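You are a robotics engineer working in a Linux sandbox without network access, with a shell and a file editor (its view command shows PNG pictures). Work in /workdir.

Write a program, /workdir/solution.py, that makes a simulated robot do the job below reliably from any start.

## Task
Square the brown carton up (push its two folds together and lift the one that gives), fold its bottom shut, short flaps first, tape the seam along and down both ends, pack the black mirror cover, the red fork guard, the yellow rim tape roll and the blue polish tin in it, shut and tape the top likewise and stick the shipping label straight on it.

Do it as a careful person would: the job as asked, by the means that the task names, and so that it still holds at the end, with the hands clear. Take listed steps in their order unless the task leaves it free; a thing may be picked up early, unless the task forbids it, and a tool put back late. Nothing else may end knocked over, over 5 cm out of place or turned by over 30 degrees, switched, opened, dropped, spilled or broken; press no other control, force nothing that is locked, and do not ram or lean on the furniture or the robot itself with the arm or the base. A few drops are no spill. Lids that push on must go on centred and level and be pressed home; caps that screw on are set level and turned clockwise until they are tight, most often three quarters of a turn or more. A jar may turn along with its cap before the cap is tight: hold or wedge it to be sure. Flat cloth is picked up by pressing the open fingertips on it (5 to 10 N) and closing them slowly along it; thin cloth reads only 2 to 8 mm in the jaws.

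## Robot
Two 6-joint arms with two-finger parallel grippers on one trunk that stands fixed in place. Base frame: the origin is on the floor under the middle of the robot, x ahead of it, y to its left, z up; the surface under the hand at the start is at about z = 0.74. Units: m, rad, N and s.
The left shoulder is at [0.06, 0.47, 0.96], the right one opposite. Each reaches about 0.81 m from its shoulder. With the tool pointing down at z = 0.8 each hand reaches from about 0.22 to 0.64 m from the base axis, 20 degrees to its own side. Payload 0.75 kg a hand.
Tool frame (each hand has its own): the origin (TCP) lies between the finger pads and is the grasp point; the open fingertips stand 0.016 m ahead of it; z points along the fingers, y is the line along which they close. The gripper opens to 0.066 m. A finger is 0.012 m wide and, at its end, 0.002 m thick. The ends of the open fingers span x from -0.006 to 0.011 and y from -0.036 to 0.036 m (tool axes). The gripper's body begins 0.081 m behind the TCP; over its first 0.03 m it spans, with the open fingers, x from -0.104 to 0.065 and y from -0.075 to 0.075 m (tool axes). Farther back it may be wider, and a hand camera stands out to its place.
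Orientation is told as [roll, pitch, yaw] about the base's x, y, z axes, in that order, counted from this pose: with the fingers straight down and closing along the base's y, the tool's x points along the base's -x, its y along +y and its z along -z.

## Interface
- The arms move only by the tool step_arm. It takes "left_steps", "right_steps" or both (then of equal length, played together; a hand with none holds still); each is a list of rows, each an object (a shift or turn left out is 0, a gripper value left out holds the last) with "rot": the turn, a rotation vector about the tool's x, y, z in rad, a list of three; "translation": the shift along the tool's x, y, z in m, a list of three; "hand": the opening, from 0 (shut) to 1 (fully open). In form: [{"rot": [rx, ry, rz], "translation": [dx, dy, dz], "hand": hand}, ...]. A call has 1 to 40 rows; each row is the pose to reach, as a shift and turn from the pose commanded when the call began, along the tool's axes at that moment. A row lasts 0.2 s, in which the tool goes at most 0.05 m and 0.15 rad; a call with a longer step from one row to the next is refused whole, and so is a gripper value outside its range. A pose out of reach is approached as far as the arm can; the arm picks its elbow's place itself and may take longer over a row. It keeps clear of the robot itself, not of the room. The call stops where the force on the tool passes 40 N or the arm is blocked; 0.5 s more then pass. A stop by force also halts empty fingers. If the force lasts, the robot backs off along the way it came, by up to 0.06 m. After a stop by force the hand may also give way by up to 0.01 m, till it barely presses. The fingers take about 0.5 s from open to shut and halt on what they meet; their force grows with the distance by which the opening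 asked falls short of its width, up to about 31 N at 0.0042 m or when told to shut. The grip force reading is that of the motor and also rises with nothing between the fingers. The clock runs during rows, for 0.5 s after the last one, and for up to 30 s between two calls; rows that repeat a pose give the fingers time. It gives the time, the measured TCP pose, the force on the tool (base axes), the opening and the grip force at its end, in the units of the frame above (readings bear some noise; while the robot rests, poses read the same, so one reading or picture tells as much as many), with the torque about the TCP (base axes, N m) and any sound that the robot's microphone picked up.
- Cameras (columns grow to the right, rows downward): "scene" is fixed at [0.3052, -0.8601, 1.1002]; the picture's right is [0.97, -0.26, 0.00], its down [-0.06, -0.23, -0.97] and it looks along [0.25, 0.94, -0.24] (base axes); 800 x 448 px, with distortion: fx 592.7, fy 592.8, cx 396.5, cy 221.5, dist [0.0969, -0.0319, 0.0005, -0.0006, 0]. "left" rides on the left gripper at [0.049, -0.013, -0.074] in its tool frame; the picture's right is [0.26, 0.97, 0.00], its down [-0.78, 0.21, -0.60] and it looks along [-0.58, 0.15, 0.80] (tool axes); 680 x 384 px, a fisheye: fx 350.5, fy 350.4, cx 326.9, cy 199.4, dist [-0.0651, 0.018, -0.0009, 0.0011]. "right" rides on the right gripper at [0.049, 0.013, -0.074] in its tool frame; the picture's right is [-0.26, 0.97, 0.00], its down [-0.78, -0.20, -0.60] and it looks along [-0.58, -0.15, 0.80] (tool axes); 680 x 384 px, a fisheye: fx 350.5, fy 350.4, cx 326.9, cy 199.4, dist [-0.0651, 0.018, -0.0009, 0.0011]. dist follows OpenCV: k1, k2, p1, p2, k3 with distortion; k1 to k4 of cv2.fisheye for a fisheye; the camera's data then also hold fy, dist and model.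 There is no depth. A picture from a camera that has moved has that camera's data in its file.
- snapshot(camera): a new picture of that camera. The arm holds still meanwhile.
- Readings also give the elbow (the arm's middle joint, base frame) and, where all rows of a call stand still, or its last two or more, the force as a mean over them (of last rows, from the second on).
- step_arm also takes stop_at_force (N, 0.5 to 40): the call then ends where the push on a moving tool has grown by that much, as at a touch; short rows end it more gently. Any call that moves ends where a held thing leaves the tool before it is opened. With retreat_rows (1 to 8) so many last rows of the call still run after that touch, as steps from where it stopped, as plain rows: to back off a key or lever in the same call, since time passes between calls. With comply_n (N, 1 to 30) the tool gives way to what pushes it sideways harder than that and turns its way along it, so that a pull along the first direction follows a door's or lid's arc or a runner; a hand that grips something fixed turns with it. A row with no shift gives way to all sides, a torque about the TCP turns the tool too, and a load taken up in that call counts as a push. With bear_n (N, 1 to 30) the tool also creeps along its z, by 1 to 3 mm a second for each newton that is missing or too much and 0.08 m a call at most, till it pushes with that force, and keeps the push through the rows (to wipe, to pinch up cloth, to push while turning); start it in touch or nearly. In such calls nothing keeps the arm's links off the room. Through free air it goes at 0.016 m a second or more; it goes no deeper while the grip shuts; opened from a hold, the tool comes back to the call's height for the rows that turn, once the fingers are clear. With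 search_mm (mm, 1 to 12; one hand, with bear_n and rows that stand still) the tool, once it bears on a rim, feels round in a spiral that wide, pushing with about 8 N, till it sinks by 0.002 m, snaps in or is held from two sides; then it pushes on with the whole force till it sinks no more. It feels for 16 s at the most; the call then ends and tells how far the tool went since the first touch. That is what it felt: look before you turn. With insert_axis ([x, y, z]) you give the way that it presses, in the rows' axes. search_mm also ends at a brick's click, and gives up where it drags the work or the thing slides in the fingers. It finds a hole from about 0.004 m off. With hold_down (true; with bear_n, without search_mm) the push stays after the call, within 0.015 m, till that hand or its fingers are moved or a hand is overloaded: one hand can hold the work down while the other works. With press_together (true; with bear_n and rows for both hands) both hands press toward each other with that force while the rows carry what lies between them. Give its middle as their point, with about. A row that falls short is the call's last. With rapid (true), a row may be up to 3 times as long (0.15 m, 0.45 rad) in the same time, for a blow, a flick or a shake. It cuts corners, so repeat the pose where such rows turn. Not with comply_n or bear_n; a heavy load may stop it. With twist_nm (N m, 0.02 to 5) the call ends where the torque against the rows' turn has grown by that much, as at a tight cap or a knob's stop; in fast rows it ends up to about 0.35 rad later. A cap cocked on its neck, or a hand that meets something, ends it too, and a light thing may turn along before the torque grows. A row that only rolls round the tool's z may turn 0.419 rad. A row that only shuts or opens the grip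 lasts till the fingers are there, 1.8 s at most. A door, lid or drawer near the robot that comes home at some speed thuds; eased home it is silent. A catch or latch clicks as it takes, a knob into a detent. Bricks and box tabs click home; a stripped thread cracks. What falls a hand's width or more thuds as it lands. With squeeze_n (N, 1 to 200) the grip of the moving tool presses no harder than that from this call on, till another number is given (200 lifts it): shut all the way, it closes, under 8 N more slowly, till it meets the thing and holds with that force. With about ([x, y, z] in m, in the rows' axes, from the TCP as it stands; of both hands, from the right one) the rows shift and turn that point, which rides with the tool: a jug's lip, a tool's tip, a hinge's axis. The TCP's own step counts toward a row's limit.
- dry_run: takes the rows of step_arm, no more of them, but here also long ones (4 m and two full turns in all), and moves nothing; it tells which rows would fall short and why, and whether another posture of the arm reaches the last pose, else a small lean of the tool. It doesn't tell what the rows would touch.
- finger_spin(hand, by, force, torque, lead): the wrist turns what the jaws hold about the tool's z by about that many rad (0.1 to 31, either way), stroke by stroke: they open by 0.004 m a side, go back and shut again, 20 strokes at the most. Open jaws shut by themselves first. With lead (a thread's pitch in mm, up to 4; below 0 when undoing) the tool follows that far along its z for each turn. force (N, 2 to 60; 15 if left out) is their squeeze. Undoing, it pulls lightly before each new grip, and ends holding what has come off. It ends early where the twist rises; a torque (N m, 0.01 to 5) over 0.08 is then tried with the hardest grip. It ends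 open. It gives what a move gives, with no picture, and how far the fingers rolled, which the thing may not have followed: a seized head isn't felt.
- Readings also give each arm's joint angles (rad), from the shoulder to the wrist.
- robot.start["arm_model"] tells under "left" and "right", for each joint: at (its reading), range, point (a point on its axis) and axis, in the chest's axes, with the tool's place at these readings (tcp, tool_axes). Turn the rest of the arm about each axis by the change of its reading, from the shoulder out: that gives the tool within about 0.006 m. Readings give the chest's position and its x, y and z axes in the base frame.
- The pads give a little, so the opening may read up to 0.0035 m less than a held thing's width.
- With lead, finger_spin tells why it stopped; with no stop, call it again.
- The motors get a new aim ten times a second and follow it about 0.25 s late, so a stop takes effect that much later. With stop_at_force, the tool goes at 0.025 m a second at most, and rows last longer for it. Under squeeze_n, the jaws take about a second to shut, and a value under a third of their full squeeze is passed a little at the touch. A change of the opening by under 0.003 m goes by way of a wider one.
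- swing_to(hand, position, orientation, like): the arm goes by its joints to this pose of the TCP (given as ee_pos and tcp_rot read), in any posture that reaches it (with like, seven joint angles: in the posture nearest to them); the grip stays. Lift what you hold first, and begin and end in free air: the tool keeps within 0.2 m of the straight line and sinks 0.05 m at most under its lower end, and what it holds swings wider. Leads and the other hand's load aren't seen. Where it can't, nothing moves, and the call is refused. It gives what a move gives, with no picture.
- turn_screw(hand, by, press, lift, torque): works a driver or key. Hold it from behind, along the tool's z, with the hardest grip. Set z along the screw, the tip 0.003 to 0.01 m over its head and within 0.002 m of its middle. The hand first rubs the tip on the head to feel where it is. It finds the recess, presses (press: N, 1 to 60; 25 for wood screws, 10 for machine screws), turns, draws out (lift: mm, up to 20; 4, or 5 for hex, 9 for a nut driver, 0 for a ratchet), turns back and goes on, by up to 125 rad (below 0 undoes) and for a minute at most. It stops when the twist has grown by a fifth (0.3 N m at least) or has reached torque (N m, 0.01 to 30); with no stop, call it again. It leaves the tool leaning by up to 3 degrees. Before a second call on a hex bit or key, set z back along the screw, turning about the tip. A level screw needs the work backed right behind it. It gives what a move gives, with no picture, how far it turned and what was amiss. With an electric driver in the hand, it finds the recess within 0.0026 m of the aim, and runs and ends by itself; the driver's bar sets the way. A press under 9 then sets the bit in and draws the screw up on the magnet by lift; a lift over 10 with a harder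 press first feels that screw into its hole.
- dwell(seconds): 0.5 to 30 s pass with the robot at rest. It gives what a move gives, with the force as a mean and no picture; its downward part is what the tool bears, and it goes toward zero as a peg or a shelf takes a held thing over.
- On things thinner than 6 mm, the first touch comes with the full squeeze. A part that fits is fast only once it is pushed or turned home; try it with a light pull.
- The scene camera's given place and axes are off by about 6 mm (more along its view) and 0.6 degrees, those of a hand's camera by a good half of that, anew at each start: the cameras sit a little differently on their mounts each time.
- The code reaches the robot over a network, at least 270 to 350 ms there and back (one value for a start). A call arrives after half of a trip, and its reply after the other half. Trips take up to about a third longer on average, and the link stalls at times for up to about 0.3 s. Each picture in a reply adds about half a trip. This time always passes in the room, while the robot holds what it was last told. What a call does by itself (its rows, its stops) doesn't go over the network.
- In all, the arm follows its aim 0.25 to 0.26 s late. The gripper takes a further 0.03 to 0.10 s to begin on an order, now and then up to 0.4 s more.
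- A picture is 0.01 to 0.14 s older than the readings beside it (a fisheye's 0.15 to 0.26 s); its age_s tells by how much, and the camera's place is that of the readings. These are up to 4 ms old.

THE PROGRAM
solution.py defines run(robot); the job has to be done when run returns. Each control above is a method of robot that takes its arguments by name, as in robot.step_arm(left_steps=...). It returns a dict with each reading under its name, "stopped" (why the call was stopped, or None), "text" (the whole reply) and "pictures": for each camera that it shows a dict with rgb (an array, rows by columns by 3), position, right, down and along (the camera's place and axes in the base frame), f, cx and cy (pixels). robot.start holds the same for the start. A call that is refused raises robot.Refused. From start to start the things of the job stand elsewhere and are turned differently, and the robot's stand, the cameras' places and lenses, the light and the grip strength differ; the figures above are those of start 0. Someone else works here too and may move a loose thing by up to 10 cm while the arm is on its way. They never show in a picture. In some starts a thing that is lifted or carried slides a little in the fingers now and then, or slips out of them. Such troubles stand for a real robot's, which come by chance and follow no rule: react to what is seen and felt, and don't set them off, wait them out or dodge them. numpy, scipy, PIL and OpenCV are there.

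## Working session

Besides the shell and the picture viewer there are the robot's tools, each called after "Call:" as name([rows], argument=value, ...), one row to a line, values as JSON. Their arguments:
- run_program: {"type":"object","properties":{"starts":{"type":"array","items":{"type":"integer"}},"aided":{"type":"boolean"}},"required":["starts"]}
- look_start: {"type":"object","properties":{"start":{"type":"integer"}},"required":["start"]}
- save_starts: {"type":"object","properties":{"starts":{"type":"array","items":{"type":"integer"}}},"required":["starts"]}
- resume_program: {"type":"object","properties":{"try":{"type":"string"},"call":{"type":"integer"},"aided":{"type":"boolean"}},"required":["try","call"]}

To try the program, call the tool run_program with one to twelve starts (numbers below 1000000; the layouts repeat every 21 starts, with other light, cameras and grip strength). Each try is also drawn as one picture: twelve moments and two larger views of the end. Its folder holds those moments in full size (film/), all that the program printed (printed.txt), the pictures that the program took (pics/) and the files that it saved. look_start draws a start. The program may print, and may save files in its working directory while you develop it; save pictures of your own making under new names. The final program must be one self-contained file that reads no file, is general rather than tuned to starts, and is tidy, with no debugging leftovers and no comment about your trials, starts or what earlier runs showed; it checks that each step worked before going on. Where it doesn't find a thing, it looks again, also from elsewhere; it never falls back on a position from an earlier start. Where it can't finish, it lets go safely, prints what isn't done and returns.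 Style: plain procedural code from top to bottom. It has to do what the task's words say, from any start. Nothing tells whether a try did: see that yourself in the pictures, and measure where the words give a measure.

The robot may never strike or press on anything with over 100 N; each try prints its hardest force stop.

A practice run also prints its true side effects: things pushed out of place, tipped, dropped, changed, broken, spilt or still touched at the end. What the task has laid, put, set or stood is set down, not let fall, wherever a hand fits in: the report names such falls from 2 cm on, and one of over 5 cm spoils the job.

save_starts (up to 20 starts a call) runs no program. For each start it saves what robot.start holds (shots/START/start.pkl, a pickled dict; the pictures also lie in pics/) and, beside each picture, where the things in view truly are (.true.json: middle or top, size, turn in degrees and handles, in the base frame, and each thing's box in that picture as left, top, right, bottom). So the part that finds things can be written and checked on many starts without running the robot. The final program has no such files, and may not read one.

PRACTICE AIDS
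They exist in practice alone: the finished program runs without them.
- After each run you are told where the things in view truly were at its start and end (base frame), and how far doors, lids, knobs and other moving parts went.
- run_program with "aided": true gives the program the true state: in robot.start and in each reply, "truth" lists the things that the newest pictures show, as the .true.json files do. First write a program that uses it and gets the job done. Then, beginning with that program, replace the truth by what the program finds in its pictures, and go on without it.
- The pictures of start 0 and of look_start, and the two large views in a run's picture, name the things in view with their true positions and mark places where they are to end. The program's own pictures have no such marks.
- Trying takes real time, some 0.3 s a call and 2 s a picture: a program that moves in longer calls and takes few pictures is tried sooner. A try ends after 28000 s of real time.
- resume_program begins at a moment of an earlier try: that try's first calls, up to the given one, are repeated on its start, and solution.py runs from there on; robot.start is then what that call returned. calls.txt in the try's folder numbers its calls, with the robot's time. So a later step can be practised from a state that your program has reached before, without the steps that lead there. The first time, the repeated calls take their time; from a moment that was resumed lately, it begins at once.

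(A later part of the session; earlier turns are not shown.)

View /workdir/tmp/m1.png

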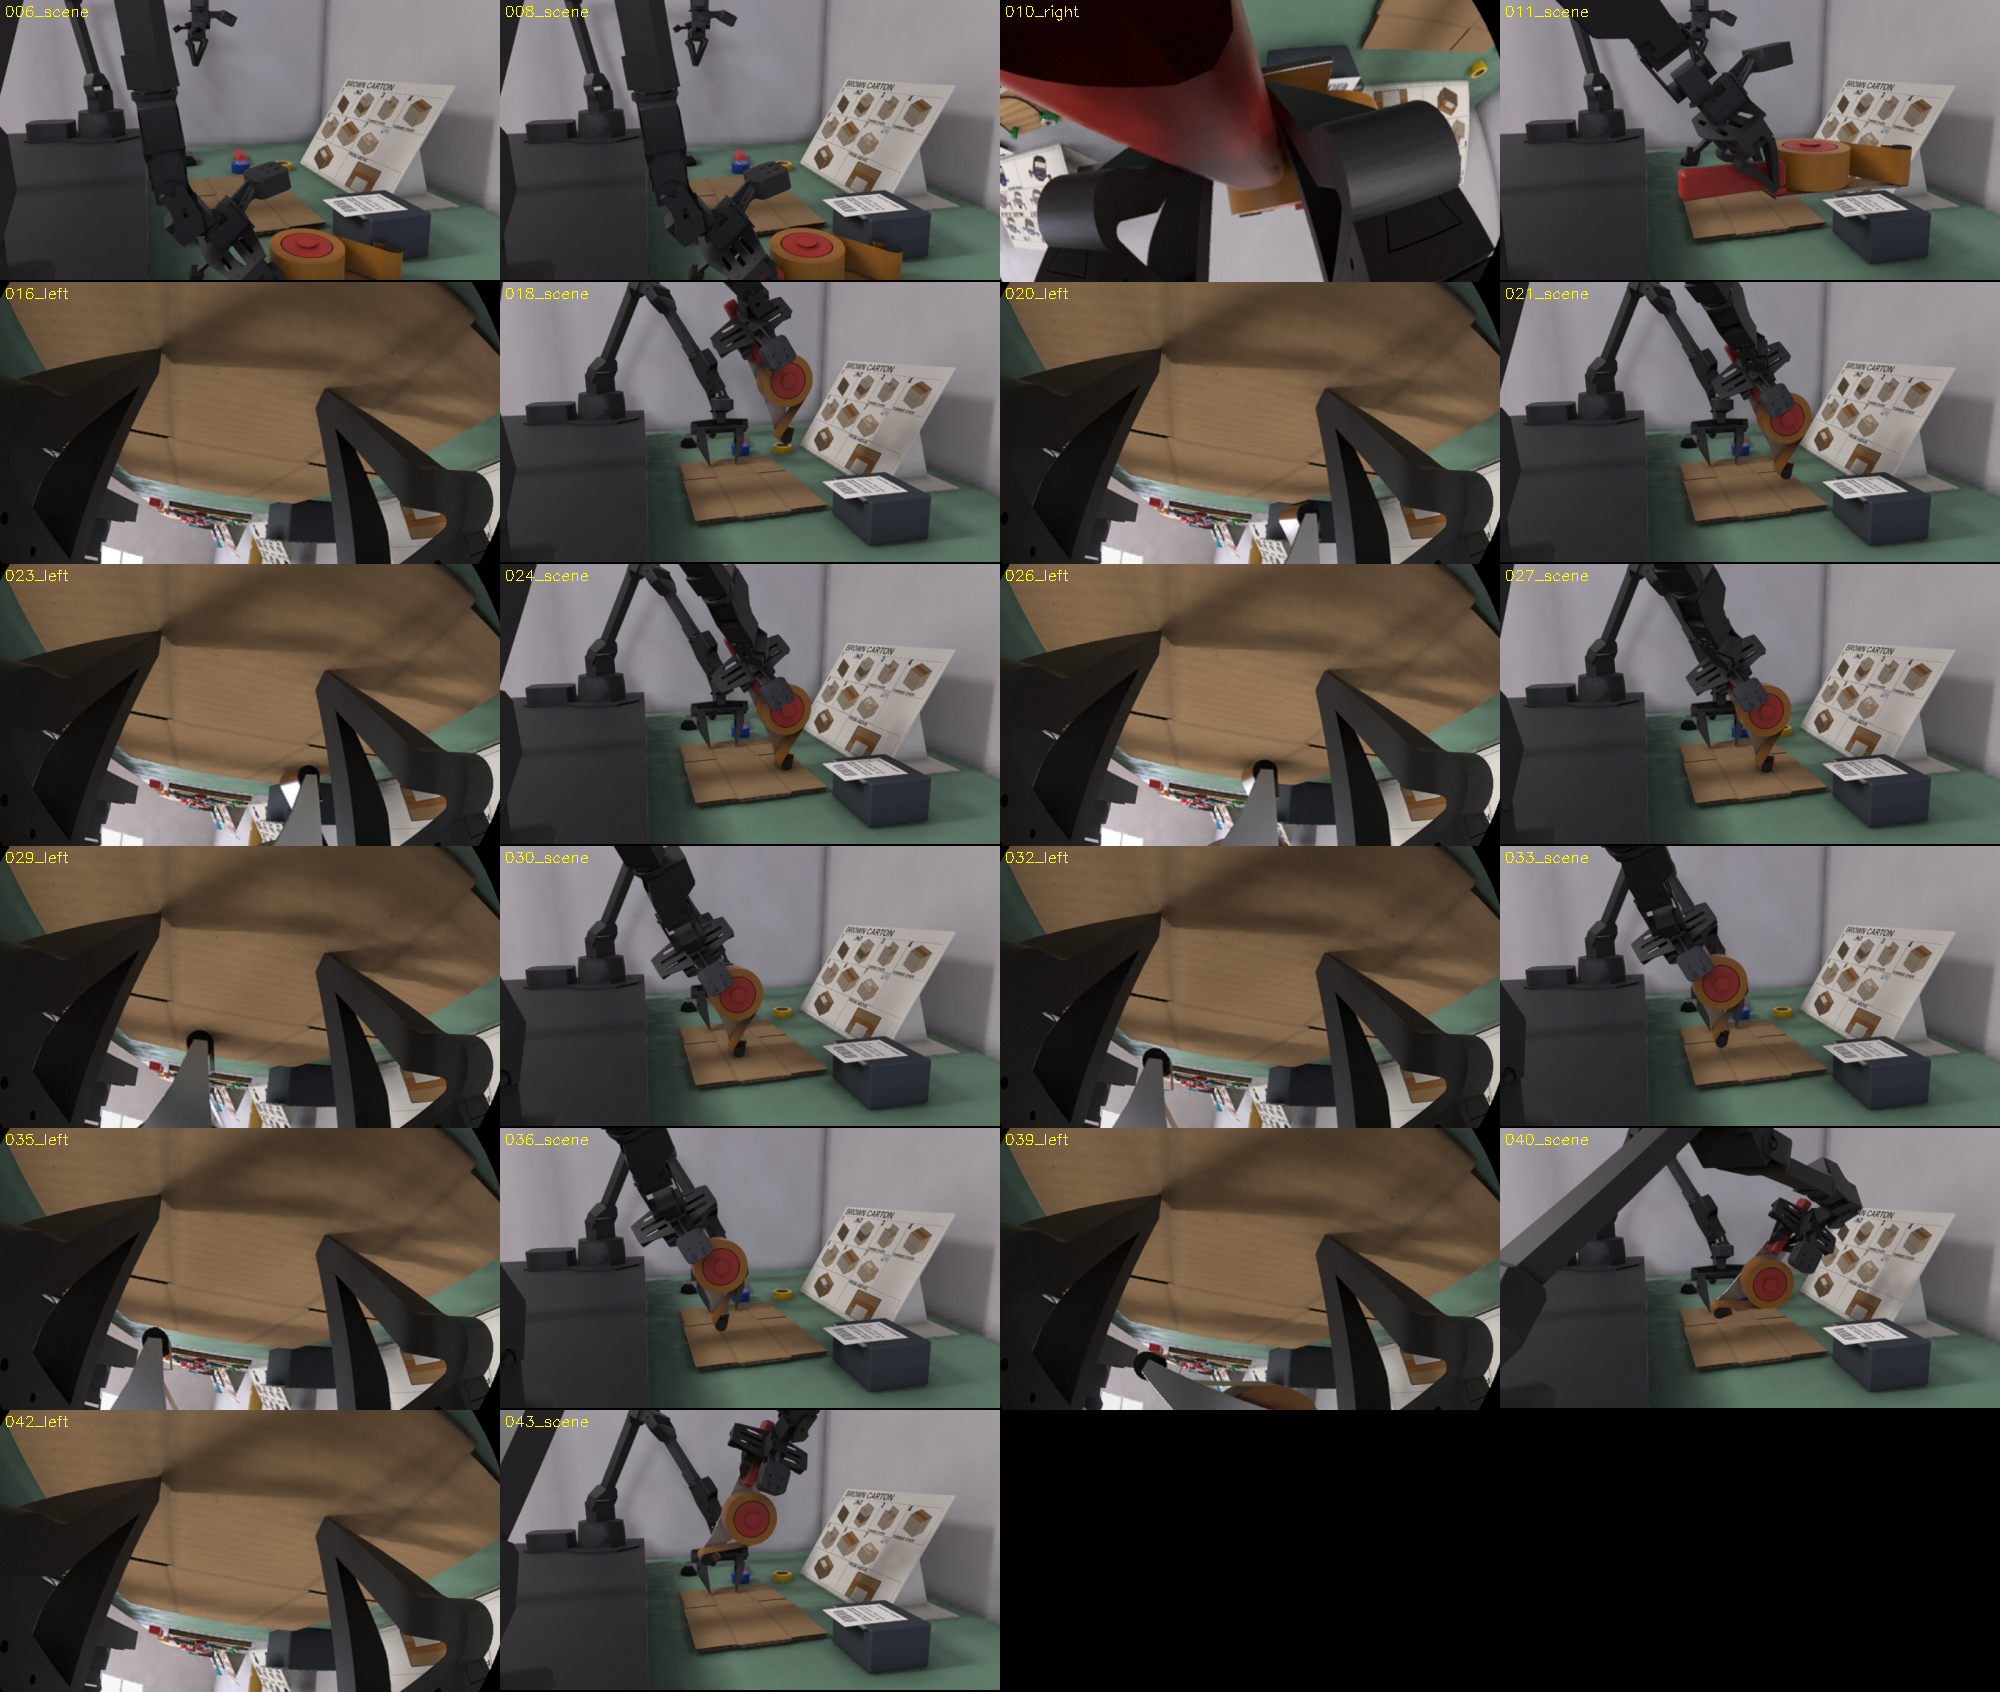

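```bash
cd /workdir; ls; cat mk; cat src/a_base.py
```

```text
__pycache__
cals.py
dev.py
exp.py
kin.py
last.py
lay.py
lg
lib0.py
mk
mont.py
ortho.py
pics
runs
shots
solution.py
src
start0
t1.py
t2.py
t3.py
t4.py
t5.py
t6.py
t7.py
t8.py
t9.py
tmp
vis0.py
#!/bin/bash
cd /workdir; cat src/[a-y]*.py src/z_dev.py > dev.py; cat dev.py cals.py exp.py > solution.py; python3 -m py_compile solution.py
from types import SimpleNamespace

import cv2
import numpy as np
from scipy.optimize import least_squares
from scipy.spatial.transform import Rotation

X, Y, Z = np.eye(3)
SIDE = {"left": 1, "right": -1}
TABLE = 0.74
DOWN = np.diag([-1.0, 1.0, -1.0])        # tool axes with the fingers straight down
JOINT_RANGE = np.array([[-3.0, 3.0], [-1.78, 1.19], [0.33, 3.07], [-3.0, 3.0], [-1.8, 2.16], [-3.0, 3.0]])
FRICTION = np.radians([0.25, 0.48, 0.47, 0.12, 0.11, 0.28])     # how far each joint trails its command
STIFFNESS = np.array([66.0, 220.0, 195.0, 45.0, 80.0, 8.0])     # N m per rad
SAG = np.array([0.0, 6.8, 6.0, 2.0, 2.0, 0.0])                  # N at the tool that each joint's servo does not carry

state = SimpleNamespace()


class Trouble(Exception):
    """A step that did not work and cannot be mended."""


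# ---------------------------------------------------------------- geometry

def vec(*a):
    return np.array(a, float)


def unit(v):
    return np.asarray(v, float) / np.linalg.norm(v)


def turn(axis, degrees):
    return Rotation.from_rotvec(unit(axis) * np.radians(degrees)).as_matrix()


def rotvec(R):
    return Rotation.from_matrix(R).as_rotvec()


def from_rotvec(v):
    return Rotation.from_rotvec(v).as_matrix()


def heading(v):
    return np.degrees(np.arctan2(v[1], v[0]))


def wrap(degrees, period=360):
    return (degrees + period / 2) % period - period / 2


def tool_axes(along, x):
    """Tool axes with the fingers along `along` and the camera's side toward `x`."""
    z = unit(along)
    y = unit(np.cross(z, x))
    return np.column_stack([np.cross(y, z), y, z])


def between(a, b, t):
    return a[0] + (b[0] - a[0]) * t, a[1] @ from_rotvec(rotvec(a[1].T @ b[1]) * t)


def placed(point, R, target):
    """The tool pose with axes R that has `point` (tool frame) at `target`."""
    return target - R @ point, R


def shifted(pose, by):
    return pose[0] + by, pose[1]


# ---------------------------------------------------------------- kinematics

def spin_z(a):
    return np.array([[np.cos(a), -np.sin(a), 0], [np.sin(a), np.cos(a), 0], [0, 0, 1]])


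def spin_y(a):
    return np.array([[np.cos(a), 0, np.sin(a)], [0, 1, 0], [-np.sin(a), 0, np.cos(a)]])


def forward(hand, q):
    s = SIDE[hand]
    R = spin_z(-s * q[0]) @ spin_y(q[1])
    p = vec(0.06, 0.47 * s, 0.96) + R @ vec(0.0595, 0, 0.3)
    R = R @ spin_y(q[2])
    p = p + 0.3 * R[:, 2]
    R = R @ spin_z(-s * q[3]) @ spin_y(q[4]) @ spin_z(-s * q[5])
    return p + 0.1997 * R[:, 2], R


def inverse(hand, pose, near=None):
    """Joint angles for a pose (the arm stretched where it is too far), wrist posture nearest to `near`."""
    p, R = pose
    s = SIDE[hand]
    w = p - 0.1997 * R[:, 2] - vec(0.06, 0.47 * s, 0.96)
    waist, out = np.arctan2(w[1], w[0]), np.hypot(w[0], w[1])
    upper, crank = np.hypot(0.0595, 0.3), np.arctan2(0.0595, 0.3)
    bend = np.arccos(np.clip((w @ w - upper ** 2 - 0.09) / (0.6 * upper), -1, 1))
    shoulder = np.arctan2(out, w[2]) - np.arctan2(0.3 * np.sin(bend), upper + 0.3 * np.cos(bend)) - crank
    M = (spin_z(waist) @ spin_y(shoulder + bend + crank)).T @ R
    q = vec(-s * waist, shoulder, bend + crank, -s * np.arctan2(M[1, 2], M[0, 2]),
            np.arccos(np.clip(M[2, 2], -1, 1)), -s * np.arctan2(M[2, 1], -M[2, 0]))
    if near is None:
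        return q
    options = [q, q * vec(1, 1, 1, 1, -1, 1) + vec(0, 0, 0, np.pi, 0, np.pi)]
    options = [near + wrap(o - near, 2 * np.pi) for o in options]
    return min(options, key=lambda o: np.abs(o - near).sum())


def strain(hand, q, force):
    """How far the command must lead each joint to carry the arm and to push with this force."""
    p = forward(hand, q)[0]
    levers = np.array([forward(hand, q + 1e-5 * e)[0] - p for e in np.eye(6)]) / 1e-5
    return (levers @ force + levers[:, 2] * SAG) / STIFFNESS


def joint_room(q):
    """How far the joints are from their ends; below 0 the pose is out of reach."""
    return min((q - JOINT_RANGE[:, 0]).min(), (JOINT_RANGE[:, 1] - q).min())


# ---------------------------------------------------------------- motion

def read_joints(hand):
    reply = state.reply
    pose = np.array(reply[hand + "_ee_pos"]), Rotation.from_euler("xyz", reply[hand + "_tcp_rot"]).as_matrix() @ DOWN
    return inverse(hand, pose, np.delete(np.array(reply[hand + "_joint angles"]), 2))


def where(hand):
    """The true pose of a hand."""
    return forward(hand, read_joints(hand) + state.arm[hand].offset)


def aim(hand):
    """The true pose that a hand was last sent to."""
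    return forward(hand, state.arm[hand].target)


def width(hand):
    return state.reply[hand + "_width"]


def begin(robot):
    state.robot, state.reply, state.white = robot, robot.start, {}
    state.arm = {hand: SimpleNamespace(offset=np.zeros(6), mount=np.zeros(6)) for hand in SIDE}
    for hand in SIDE:
        take_stock(hand)


def take_stock(hand):
    """Take the place where the arm has come to rest as its aim and its command."""
    arm = state.arm[hand]
    arm.command = forward(hand, read_joints(hand))
    arm.target = read_joints(hand) + arm.offset
    arm.strain, arm.way, arm.push = np.zeros(6), np.zeros(6), np.zeros(3)


def lead(hand, pose, push, near=None):
    """The command that brings the soft joints to a true pose, pushing with a force there."""
    arm = state.arm[hand]
    q = inverse(hand, pose, near)
    bend = strain(hand, q, push)
    arm.way = np.clip(arm.way + (q + bend - arm.target - arm.strain) / np.radians(0.12), -1, 1)
    arm.target, arm.strain, arm.push = q, bend, push
    return q + bend - arm.offset + FRICTION * arm.way


def swing(hand, pose):
    """Go by the joints through free air; this also sets the command afresh."""
    q = lead(hand, pose, np.zeros(3))
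    state.arm[hand].command = p, R = forward(hand, q)
    state.reply = state.robot.swing_to(hand=hand, position=p.tolist(), like=np.insert(q, 2, 0.0).tolist(),
                                       orientation=Rotation.from_matrix(R @ DOWN).as_euler("xyz").tolist())


def play(commands, grip, options):
    """Send commanded poses as rows. Returns False where the robot stopped short of them."""
    for first in range(0, len(next(iter(commands.values()))), 40):
        steps = {}
        for hand, poses in commands.items():
            p0, R0 = state.arm[hand].command
            opening = {"hand": grip[hand]} if hand in grip else {}
            steps[hand + "_steps"] = [dict(rot=rotvec(R0.T @ R).tolist(), translation=(R0.T @ (p - p0)).tolist(), **opening)
                                      for p, R in poses[first:first + 40]]
            state.arm[hand].command = poses[first:first + 40][-1]
        state.reply = state.robot.step_arm(**steps, **options)
        if state.reply["stopped"] or "out of reach" in state.reply["text"]:
            for hand in commands:
                take_stock(hand)
            return False
    return True


def go(ways, grip=None, pace=0.03, rest=0, **options):
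    """Lead the hands side by side through lists of true poses, at `pace` metres a row.

    A pose may have a third member, the force with which the tool is to push there."""
    ways = {hand: [(*aim(hand), state.arm[hand].push)] + [(*pose, np.zeros(3))[:3] for pose in way] for hand, way in ways.items()}
    commands = {hand: [] for hand in ways}
    for k in range(1, len(next(iter(ways.values())))):
        legs = {hand: way[k - 1:k + 1] for hand, way in ways.items()}
        rows = max(max((np.linalg.norm(b[0] - a[0]) + 0.002 * np.linalg.norm(b[2] - a[2])) / pace,
                       np.linalg.norm(rotvec(a[1].T @ b[1])) / min(0.11, 6 * pace)) for a, b in legs.values())
        for t in np.linspace(0, 1, max(1, int(np.ceil(rows - 1e-6))) + 1)[1:]:
            steps = {hand: (commands[hand][-1] if commands[hand] else state.arm[hand].command,
                            forward(hand, lead(hand, between(a, b, t), a[2] + (b[2] - a[2]) * t, state.arm[hand].target)))
                     for hand, (a, b) in legs.items()}
            parts = 1 + int(max(max(np.linalg.norm(b[0] - a[0]) / 0.048, np.linalg.norm(rotvec(a[1].T @ b[1])) / 0.145)
                                for a, b in steps.values()))
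            for hand, (a, b) in steps.items():
                commands[hand] += [between(a, b, (i + 1) / parts) for i in range(parts)]
    return play({hand: poses + poses[-1:] * rest for hand, poses in commands.items()}, grip or {}, options)


def move(hand, *poses, grip=None, **options):
    return go({hand: list(poses)}, None if grip is None else {hand: grip}, **options)


def set_grip(hand, opening, **options):
    return play({hand: [state.arm[hand].command]}, {hand: opening}, options)
```

```bash
cd /workdir; cat src/b_vision.py; cat src/z_dev.py; cat cals.py; cat exp.py
```

```text
# ---------------------------------------------------------------- cameras

def nominal_mount(hand):
    s = SIDE[hand]
    along = unit(vec(-0.577, 0.153 * s, 0.802))
    right = unit(np.cross(np.cross(along, vec(0.256 * s, 0.9666, 0)), along))
    return vec(0.0487, -0.0128 * s, -0.0738), np.column_stack([right, np.cross(along, right), along])


def mount(hand, error):
    p, R = nominal_mount(hand)
    return p + error[:3], from_rotvec(error[3:]) @ R


def camera_pose(view, offset, mount_error):
    p, R = forward(view.hand, view.joints + offset)
    at, axes = mount(view.hand, mount_error)
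    return p + R @ at, R @ axes


def look(hand):
    """A picture from a hand's camera, with its true pose and its colours relative to the table's green."""
    picture = state.robot.snapshot(camera=hand)["pictures"][hand]
    at, axes = nominal_mount(hand)
    R = Rotation.from_matrix(np.column_stack([picture["right"], picture["down"], picture["along"]])).as_matrix() @ axes.T
    view = SimpleNamespace(hand=hand, lens=picture, joints=inverse(hand, (picture["position"] - R @ at, R), read_joints(hand)))
    view.pose = camera_pose(view, state.arm[hand].offset, state.arm[hand].mount)
    view.rgb = cv2.GaussianBlur(picture["rgb"].astype(np.float32), (0, 0), 0.8)
    logs = np.log(cv2.GaussianBlur(view.rgb, (0, 0), 0.9) + 4)
    tone = np.dstack([logs[..., 0] - logs[..., 1], logs[..., 2] - logs[..., 1], logs[..., 1]])
    if hand not in state.white:
        green = (tone[..., 0] < -0.1) & (tone[..., 1] < -0.04) & (view.rgb[..., 1] > 45)
        state.white[hand] = np.median(tone[green], axis=0)
    view.tone = tone - state.white[hand].astype(np.float32)
    return view


def is_table(tone):
    return (np.hypot(tone[..., 0], tone[..., 1]) < 0.13) & (tone[..., 2] > -1.0)


def is_card(tone):
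    return (tone[..., 0] > 0.37) & (tone[..., 0] < 0.66) & (tone[..., 1] < -0.05) & (tone[..., 1] > -0.4)


def project(view, points, pose=None):
    p, R = pose or view.pose
    c, k = view.lens, view.lens["dist"]
    Q = (np.atleast_2d(points) - p) @ R
    r = np.hypot(Q[:, 0], Q[:, 1]) + 1e-12
    t = np.arctan2(r, Q[:, 2])
    t2 = np.minimum(t * t, 2.5)
    s = t * (1 + t2 * (k[0] + t2 * (k[1] + t2 * (k[2] + t2 * k[3])))) / r
    return np.column_stack([Q[:, 0] * s * c["f"] + c["cx"], Q[:, 1] * s * c["fy"] + c["cy"]])


def rays(view, pixels):
    c, k = view.lens, view.lens["dist"]
    pixels = np.atleast_2d(pixels)
    x, y = (pixels[:, 0] - c["cx"]) / c["f"], (pixels[:, 1] - c["cy"]) / c["fy"]
    t = d = np.hypot(x, y) + 1e-12
    for _ in range(10):
        t = d / (1 + t ** 2 * (k[0] + t ** 2 * (k[1] + t ** 2 * (k[2] + t ** 2 * k[3]))))
    return np.column_stack([x / d * np.sin(t), y / d * np.sin(t), np.cos(t)]) @ view.pose[1].T


def on_level(view, pixels, z):
    d = rays(view, pixels)
    return view.pose[0] + d * ((z - view.pose[0][2]) / np.minimum(d[:, 2], -1e-3))[:, None]


def sample(image, pixels, outside=0.0):
    """Picture values at an array of pixels (rows by columns by 2)."""
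    pixels = pixels.astype(np.float32)
    return cv2.remap(image, pixels[..., 0], pixels[..., 1], cv2.INTER_LINEAR, borderValue=(outside,) * 3)


def dotted(lines, spacing=0.006):
    """Points along lines (from, to, outward) with each point's direction and outward side."""
    parts = []
    for a, b, out in lines:
        n = max(3, int(np.linalg.norm(b - a) / spacing))
        parts.append((np.linspace(a, b, n), np.tile(unit(b - a), (n, 1)), np.tile(out, (n, 1))))
    return [np.concatenate(column) for column in zip(*parts)]


def find_edges(view, dots, reach, strength, pose=None):
    """Seek the edge across each dot, up to `reach` pixels away. Gives its pixel, its normal and whether it was found.

    strength(rgb, tone) scores each place of the profiles, which run outward in half pixels."""
    points, along, out = dots
    middle = project(view, points, pose)
    normal = (project(view, points + along * 1e-4, pose) - middle)[:, ::-1] * vec(1, -1)
    normal /= np.linalg.norm(normal, axis=1, keepdims=True) + 1e-12
    normal *= np.where(((project(view, points + out * 1e-4, pose) - middle) * normal).sum(1) < 0, -1, 1)[:, None]
    steps = np.arange(-reach - 8, reach + 8.1, 0.5)
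    pixels = middle[:, None] + normal[:, None] * steps[None, :, None]
    score = strength(sample(view.rgb, pixels), sample(view.tone, pixels, -9.0))
    k, best = np.arange(len(points)), score[:, 16:-16].argmax(1) + 16
    a, b, c = score[k, best - 1], score[k, best], score[k, best + 1]
    fine = np.where((a > 0) & (c > 0), np.clip((a - c) / np.minimum(2 * (a - 2 * b + c), -1e-6), -1, 1), 0)
    return middle + normal * (steps[best] + 0.5 * fine)[:, None], normal, b > 1


def misfit(view, points, edges, pose=None):
    pixels, normal, found = edges
    return ((project(view, points, pose) - pixels) * normal).sum(1) * found


def ahead(profiles, pixels):
    """The profiles' values so many pixels farther out."""
    return np.roll(profiles, -int(2 * pixels), axis=1)


def fall(profiles):
    return ahead(profiles, -1) - ahead(profiles, 1)


def card_on_table(rgb, tone):
    card, table = is_card(tone), is_table(tone)
    return fall(rgb[..., 0]) / 10 * (ahead(card, -3) & ahead(card, -5) & (ahead(table, 3) | ahead(table, 6)))


def finger_edge(rgb, tone):
    light = rgb.max(2)
    return -fall(light) / 8 * (ahead(tone[..., 2], -3) < -0.55)


# ---------------------------------------------------------------- calibration

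def finger_dots():
    """Outline of the open fingertips, in the tool frame."""
    lines = []
    for s in (1, -1):
        back, a, b, pad = (vec(x, y * s, z) for x, y, z in ((0.014, 0.0487, -0.012), (0.0094, 0.0331, 0.016),
                                                          (-0.001, 0.033, 0.016), (-0.0116, 0.0359, -0.014)))
        lines += [(0.8 * a + 0.2 * b, 0.2 * a + 0.8 * b, vec(0, -s, 1)), (0.9 * b + 0.1 * pad, pad, vec(-1, -s, 0)),
                  (0.9 * a + 0.1 * back, back, vec(1, 0, 0.5))]
    return dotted(lines, 0.0015)


def flat_dots(place):
    """Outline of the flat carton's upper face; place is (x, y, heading from its right fold to its left)."""
    lines = [(vec(-0.1795, -0.045, 0.0128), vec(-0.1795, 0.045, 0.0128), -X)]
    for s in (1, -1):
        lines += [(vec(0.173, 0.123 * s, 0.0075), vec(0.037, 0.123 * s, 0.012), Y * s),
                  (vec(0.023, 0.1266 * s, 0.0128), vec(-0.17, 0.1266 * s, 0.0128), Y * s),
                  (vec(0.1785, 0.055 * s, 0.0072), vec(0.1785, 0.118 * s, 0.0072), X),
                  (vec(-0.1756, 0.058 * s, 0.0128), vec(-0.1756, 0.12 * s, 0.0128), -X)]
    points, along, out = (a @ spin_z(np.radians(place[2])).T for a in dotted(lines))
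    return points + vec(place[0], place[1], TABLE), along, out


def survey(views, test, z, cell=0.005):
    """A map of the table at height z: +1 where `test` holds, -1 where bare table shows. Rows go along x."""
    xs, ys = np.arange(0.05, 0.85, cell), np.arange(-0.55, 0.7, cell)
    grid = np.dstack([*np.meshgrid(xs, ys, indexing="ij"), np.full((len(xs), len(ys)), z)])
    votes = np.zeros(grid.shape[:2], np.float32)
    for view in views:
        tone = sample(view.tone, project(view, grid.reshape(-1, 3)).reshape(len(xs), len(ys), 2), -9.0)
        votes += test(tone).astype(np.float32) - is_table(tone)
    return np.sign(votes), grid


def rough_flat(views):
    """Where the flat carton lies, to a centimetre or two, or None."""
    votes, grid = survey(views, is_card, TABLE + 0.01)
    span = np.arange(-56, 57) * 0.005
    dx, dy = np.meshgrid(span, span, indexing="ij")
    best = (0.3, None)
    for angle in range(30, 151, 3):
        a, b = unit(turn(Z, angle) @ X)[:2]
        beyond = np.maximum(np.abs(dx * a + dy * b) - 0.179, np.abs(dy * a - dx * b) - 0.125)
        kernel = (beyond < 0) - 0.7 * ((beyond > 0) & (beyond < 0.03))
        score = cv2.filter2D(votes, -1, (kernel / (beyond < 0).sum()).astype(np.float32), borderType=cv2.BORDER_CONSTANT)
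        i, j = np.unravel_index(score.argmax(), score.shape)
        if score[i, j] > best[0]:
            best = (score[i, j], vec(grid[i, j, 0], grid[i, j, 1], angle))
    return best[1]


def facing(hand, R, target, distance):
    """The tool pose with axes R whose camera looks at `target`, drawn toward the shoulder till it is in reach."""
    at, axes = nominal_mount(hand)
    pose = placed(at + axes[:, 2] * distance, R, target)
    home = vec(0.33, 0.33 * SIDE[hand], 1.0)
    for t in np.linspace(0, 1, 21):
        trial = pose[0] + (home - pose[0]) * t, R
        if joint_room(inverse(hand, trial)) > 0.1:
            break
    return trial


def park(hand):
    move(hand, (vec(0.3, 0.42 * SIDE[hand], 1.04), DOWN))


def mount_shift(views):
    """How the camera sits on its hand, from the fingertips' outline in the mean of the pictures."""
    mean = SimpleNamespace(lens=views[0].lens, rgb=np.mean([v.rgb for v in views], 0), tone=np.mean([v.tone for v in views], 0))
    dots, error = finger_dots(), np.zeros(6)
    for reach in (25, 14, 6, 3):
        edges = find_edges(mean, dots, reach, finger_edge, mount(views[0].hand, error))
        error = least_squares(lambda e: np.r_[misfit(mean, dots[0], edges, mount(views[0].hand, e)), e[:3] / 0.002, e[3:] / 0.003],
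                              error, loss="soft_l1").x
    return error, lambda e: misfit(mean, dots[0], edges, mount(views[0].hand, e))


def fit_arms(views, place):
    """Joint offsets, camera mounts and the flat carton's place from pictures of it. Also gives each picture's fit."""
    fingers = {hand: mount_shift([v for v in views if v.hand == hand]) for hand in SIDE}
    part = {"left": slice(3, 15), "right": slice(15, 27)}
    spread = np.r_[np.radians([0.6, 0.6, 0.6, 2.5, 1.5, 3.0]), [0.004] * 3, [0.006] * 3]
    x = np.r_[place, np.zeros(6), fingers["left"][0], np.zeros(6), fingers["right"][0]]

    def pose(view, x):
        return camera_pose(view, x[part[view.hand]][:6], x[part[view.hand]][6:])

    def errors(x):
        points = flat_dots(x[:3])[0]
        return np.concatenate([misfit(v, points, e, pose(v, x)) * 0.5 for v, e in zip(views, edges)]
                              + [np.r_[fingers[hand][1](x[part[hand]][6:]), x[part[hand]] / spread] for hand in SIDE])

    for reach in (45, 25, 12, 5, 3):
        dots = flat_dots(x[:3])
        edges = [find_edges(v, dots, reach, card_on_table, pose(v, x)) for v in views]
        x = least_squares(errors, x, loss="soft_l1", f_scale=max(1.0, reach / 10), max_nfev=8,
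                          x_scale=np.r_[0.01, 0.01, 1, spread, spread]).x
    dots = flat_dots(x[:3])
    edges = [find_edges(v, dots, 20, card_on_table, pose(v, x)) for v in views]
    fits = [(np.abs(misfit(v, dots[0], e, pose(v, x)))[e[2]] < 2.5).sum() / max(e[2].sum(), 20) for v, e in zip(views, edges)]
    return x[:3], {hand: x[part[hand]] for hand in SIDE}, np.array(fits)


def overview():
    """Pictures of the whole table from above."""
    views = []
    for y, yaw in ((0.36, 0), (0.2, -35)):
        go({hand: [(vec(0.38, y * s, 1.06), turn(Z, yaw * s) @ turn(Y, 25) @ DOWN)] for hand, s in SIDE.items()}, rest=1)
        views += [look(hand) for hand in SIDE]
    return views


def calibrate():
    """Learn the arms' true joint angles and camera mounts from the flat carton. Gives the carton's place."""
    for hand in SIDE:
        swing(hand, (vec(0.33, 0.36 * SIDE[hand], 1.06), DOWN))
    for _ in range(3):
        place = rough_flat(overview())
        if place is None:
            continue
        views = []
        for hand, s in SIDE.items():
            park("right" if hand == "left" else "left")
            for lean, pitch, roll in ((55, 0, -20), (50, -15, -90), (20, 15, -80), (5, 20, 0), (30, 0, 50), (60, 10, 60)):
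                R = turn(X, -lean * s) @ turn(Y, pitch) @ DOWN @ turn(Z, roll * s)
                pose = facing(hand, R, vec(place[0], place[1], TABLE), 0.33)
                move(hand, (np.maximum(pose[0], vec(0.24, -1, 0.89)), R), rest=1)
                views.append(look(hand))
        park("right")
        place, arms, fits = fit_arms(views, place)
        if fits.min() > 0.6:
            for hand in SIDE:
                arm = state.arm[hand]
                arm.offset, arm.mount = arms[hand][:6], arms[hand][6:]
                arm.target = arm.target + arm.offset
            return place
    raise Trouble("the flat carton was not found")


# ================= DEV ONLY
import builtins, pickle, time
np.set_printoptions(precision=3, suppress=True, linewidth=170)
LOG = open('log.txt', 'w') if __name__ != 'dev' else None
def log(*a):
    builtins.print(*a, file=LOG, flush=True)
DEV = SimpleNamespace(n=0, verbose=True, pics=[], servo=[])
class Spy:
    def __init__(self, robot): self.r = robot; self.start = robot.start; self.Refused = robot.Refused
    def __getattr__(self, name):
        def call(**kw):
            r = getattr(self.r, name)(**kw); DEV.n += 1; DEV.last = r
            extra = [l for l in r['text'].split('\n') if not l.startswith(('t:', 'left_', 'right_', 'chest', 'left joints', 'right joints', 'taken', 'stops so far'))]
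            if extra and name != 'snapshot': log('   !! #%d' % DEV.n, extra)
            return r
        return call
def truth(r=None):
    return {t['name'].replace('brown carton ', ''): t for t in (r or DEV.last).get('truth', [])}
def show(tag='', what=('wall', 'flap', 'carton', 'gun'), hands='lr'):
    out = []
    for n, t in sorted(truth().items()):
        if not any(w in n for w in what): continue
        if 'now' in t: out.append('%s %d' % (''.join(w[0] for w in n.split()).upper(), t['now']))
        else: out.append('%s %s y%d t%s' % (n.split()[-1], t.get('centre', t.get('top')), t['yaw'], t.get('tilt')))
    hs = []
    for h in SIDE:
        if h[0] in hands: hs.append('%s e%s F%s w%.0f' % (h[0].upper(), ((where(h)[0] - aim(h)[0]) * 1000).round(0).astype(int), np.round(state.reply[h + '_ft_force']).astype(int), width(h) * 1000))
    log('#%d %s' % (DEV.n, tag), ' '.join(hs), '|', ', '.join(out))
def snap(c='scene'):
    return state.robot.snapshot(camera=c)
def set_cal(cal):
    for h in SIDE:
        a = state.arm[h]; a.offset, a.mount = np.radians(cal[h][:6]), np.array(cal[h][6:]) / 1000; a.target = a.target + a.offset
def get_cal():
    return {h: np.r_[np.degrees(state.arm[h].offset), state.arm[h].mount * 1000].round(2).tolist() for h in SIDE}

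_play=play
def play(c,g,o):
    r=_play(c,g,o)
    if r:
        for h in c:
            a=state.arm[h]; DEV.servo.append((h,read_joints(h),inverse(h,a.command,a.target),a.way.copy(),np.r_[state.reply[h+'_ft_force'],state.reply[h+'_moment']]))
        pickle.dump(DEV.servo,open('servo.pkl','wb'))
    return r
_look=look
def look(hand):
    v=_look(hand); DEV.pics.append(dict(n=DEV.n,hand=hand,pose=v.pose,joints=v.joints,lens={k:x for k,x in v.lens.items()},truth=DEV.last.get('truth',[]),white=state.white[hand],hands={h:where(h) for h in SIDE},widths={h:width(h) for h in SIDE}))
    pickle.dump(DEV.pics[-1],open('view%03d.pkl'%DEV.n,'wb'))
    return v
def load_view(f):
    d=pickle.load(open(f,'rb')); v=SimpleNamespace(**d)
    v.rgb = cv2.GaussianBlur(v.lens["rgb"].astype(np.float32), (0, 0), 0.8)
    logs = np.log(cv2.GaussianBlur(v.rgb, (0, 0), 0.9) + 4)
    v.tone = (np.dstack([logs[..., 0] - logs[..., 1], logs[..., 2] - logs[..., 1], logs[..., 1]])-v.white).astype(np.float32)
    v.T={t['name'].replace('brown carton ', ''): t for t in v.truth}
    return v
def cs(d): return np.cos(np.radians(d)),np.sin(np.radians(d))
def theta():
    T=truth()
    for n in ('right wall','left wall'):
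        if n in T: return T[n]['now']
    return 180-T['back wall']['now'] if 'back wall' in T else -1
def tips(opening):
    return np.array([[x,s*(0.033*opening+t),0.016] for x in(-0.001,0.0094) for s in(1,-1) for t in (0,0.002)])
def onfloor(point,R,p,opening):
    """point above p, lowest fingertip corner at p's height"""
    pose=placed(point,R,p); low=(tips(opening)@R.T)[:,2].min()+pose[0][2]
    return pose[0]+Z*(p[2]-low),R
CAL={11:({'left':[1.05,0.37,-0.61,-2.57,-0.49,1.34,0.97,-1.52,1.82,3.51,-2.94,-1.37],'right':[-0.58,-0.06,-0.37,1.85,0.61,0.28,0.91,-1.44,4.12,-1.28,-4.73,-6.04]},[0.302,0.104,90.75]),
3:({'left':[-0.76,0.2,-0.32,-0.03,1.28,-1.99,-3.09,0.24,1.33,-8.44,-11.84,1.98],'right':[0.74,0.21,-0.37,0.5,-2.14,1.9,-0.84,-1.07,-3.13,2.68,-0.42,-4.31]},[0.381,0.074,90.9]),
6:({'left':[0.37,-0.08,0.39,-2.58,0.96,3.9,1.88,-0.67,-2.62,-0.43,1.41,-4.27],'right':[0.68,0.59,-1.08,0.24,-0.48,-0.6,-1.86,-0.82,-1.94,-6.53,-0.53,1.11]},[0.449,0.033,92.8])}
def boot(robot, need=None):
    begin(Spy(robot)); DEV.last=robot.start
    k=need
    cal,place=CAL[k]
    for hand in SIDE: swing(hand, (vec(0.33, 0.36 * SIDE[hand], 1.06), DOWN))
    set_cal(cal)
    return vec(*place)
def which(robot):
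    t=truth(robot.start)['brown carton']; c=np.array(t['centre'])+0.075*turn(Z,t['yaw'])@X
    return min(CAL,key=lambda k:np.linalg.norm(np.array(CAL[k][1][:2])-c[:2]))
def square(place):
    c=vec(place[0],place[1],TABLE); u=turn(Z,place[2])@X; n=turn(Z,-90)@u
    A=c+0.179*u; C=c-0.179*u
    def H(s,p,el,F=0*Z): return (*placed(vec(-0.001,0,0.016),tool_axes(-s*u*cs(el)[0]-Z*cs(el)[1],s*u),p),F)
    a0=A+0.005*u+0.004*Z; c0=C+0.005*u+0.0075*Z
    go({'left':[H(1,a0+0.12*Z,67)],'right':[H(-1,c0-0.015*u+0.12*Z,62)]},{'left':0.75,'right':0.75})
    go({'left':[H(1,a0+0.02*Z,67)],'right':[H(-1,c0-0.015*u+0.02*Z,62)]}); show('hover',())
    go({'left':[H(1,a0,67,-2*Z)],'right':[H(-1,c0-0.015*u,62)]},pace=0.008); show('down',())
    go({'left':[H(1,a0,67,-2*Z),H(1,a0,67,-6*u-2*Z)],'right':[H(-1,c0,62),H(-1,c0,62,6*u)]},pace=0.008); snap(); show('squeeze')
    def st(t,load=1):
        B=c0-0.0075*Z+u*(0.15*max(cs(t)[0],0)+0.01*cs(t)[1])
        a=B+0.21*u+Z*np.interp(t,[15,30,70,105],[0.004,0.007,0.011,0.04]); k=B+0.15*(-cs(t)[0]*u+cs(t)[1]*Z)+0.002*Z
        F=unit(k-a)*min(16,4/cs(t)[1])*load
        return H(1,a,np.interp(t,[20,70,105],[67,48,25]),F-Z*np.interp(t,[10,30],[1,0])),H(-1,k,np.interp(t,[10,20,40,60,80,105],[62,66,76,83,89,92]),-F)
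    def both(*ts,load=1):
        P=[st(t,load) for t in ts]
        go({'left':[p[0] for p in P],'right':[p[1] for p in P]},pace=0.012,rest=1); snap(); show('arc'+str(ts[-1]))
    both(8,15)
    both(20,30)
    both(40,50,60)
    both(70,80)
    both(90,100)
    both(105)
    both(95,85,75,load=0)
    state.robot.dwell(seconds=20); snap(); show('dwell')
def gun(robot):
    g=vec(0.364,-0.271,0.769)+vec(0.0,0,0); a=turn(Z,10)@X; b=np.cross(Z,a)
    el=52
    Rt=tool_axes(vec(cs(el)[0],0,-cs(el)[1]),-X); pt=vec(-0.036,-0.015,-0.003)
    def tool(Rg,o): return o+Rg@pt,Rg@Rt
    Rg=np.column_stack([a,b,Z]); P=tool(Rg,g)
    move('right',shifted(P,0.12*Z),grip=1); move('right',P,pace=0.015); snap(); show('down',('gun',),'r')
    set_grip('right',0); snap(); show('grip',('gun',),'r')
    move('right',(*shifted(P,0.15*Z),3*Z),pace=0.015,rest=3); look('right'); snap(); show('lift',('gun',),'r'); log(truth().get('red tape gun'))
    RL=tool_axes(vec(0,-cs(60)[0],-cs(60)[1]),Y); pl=placed(vec(0.0094,0,0.016),RL,vec(0.37,0.19,0.749))
    move('left',shifted(pl,0.08*Z),grip=1); move('left',(*pl,-8*Z),pace=0.015)
    roller=vec(0.150,-0.044,0)
    def work(x,z,al,F=0*Z):
        aa=vec(cs(al)[1],0,-cs(al)[0]); Rg=np.column_stack([aa,np.cross(-Y,aa),-Y])
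        return (*tool(Rg,vec(x,0.02,z+0.012)-Rg@roller),F+3*Z)
    def step(tag,*P,pace=0.01):
        move('right',*P,pace=pace,rest=2); look('left'); snap(); show(tag,('gun','carton'),'r'); log('    ',truth().get('red tape gun',{}).get('handles'),state.reply['right_moment'])
    step('over',work(0.47,0.85,30),pace=0.02)
    step('near',work(0.47,0.77,30))
    step('press',work(0.47,0.752,30,-6*Z))
    step('drag',work(0.42,0.752,30,-6*Z))
    step('drag',work(0.36,0.752,30,-6*Z))
    step('lift',work(0.33,0.78,30))
    step('tilt',work(0.33,0.78,-10))
    step('tilt',work(0.32,0.765,-35))
    step('away',work(0.30,0.85,-20))
def run(robot):
    k=which(robot); place=boot(robot,k)
    if k==6: square(place)
    else: gun(robot)
```

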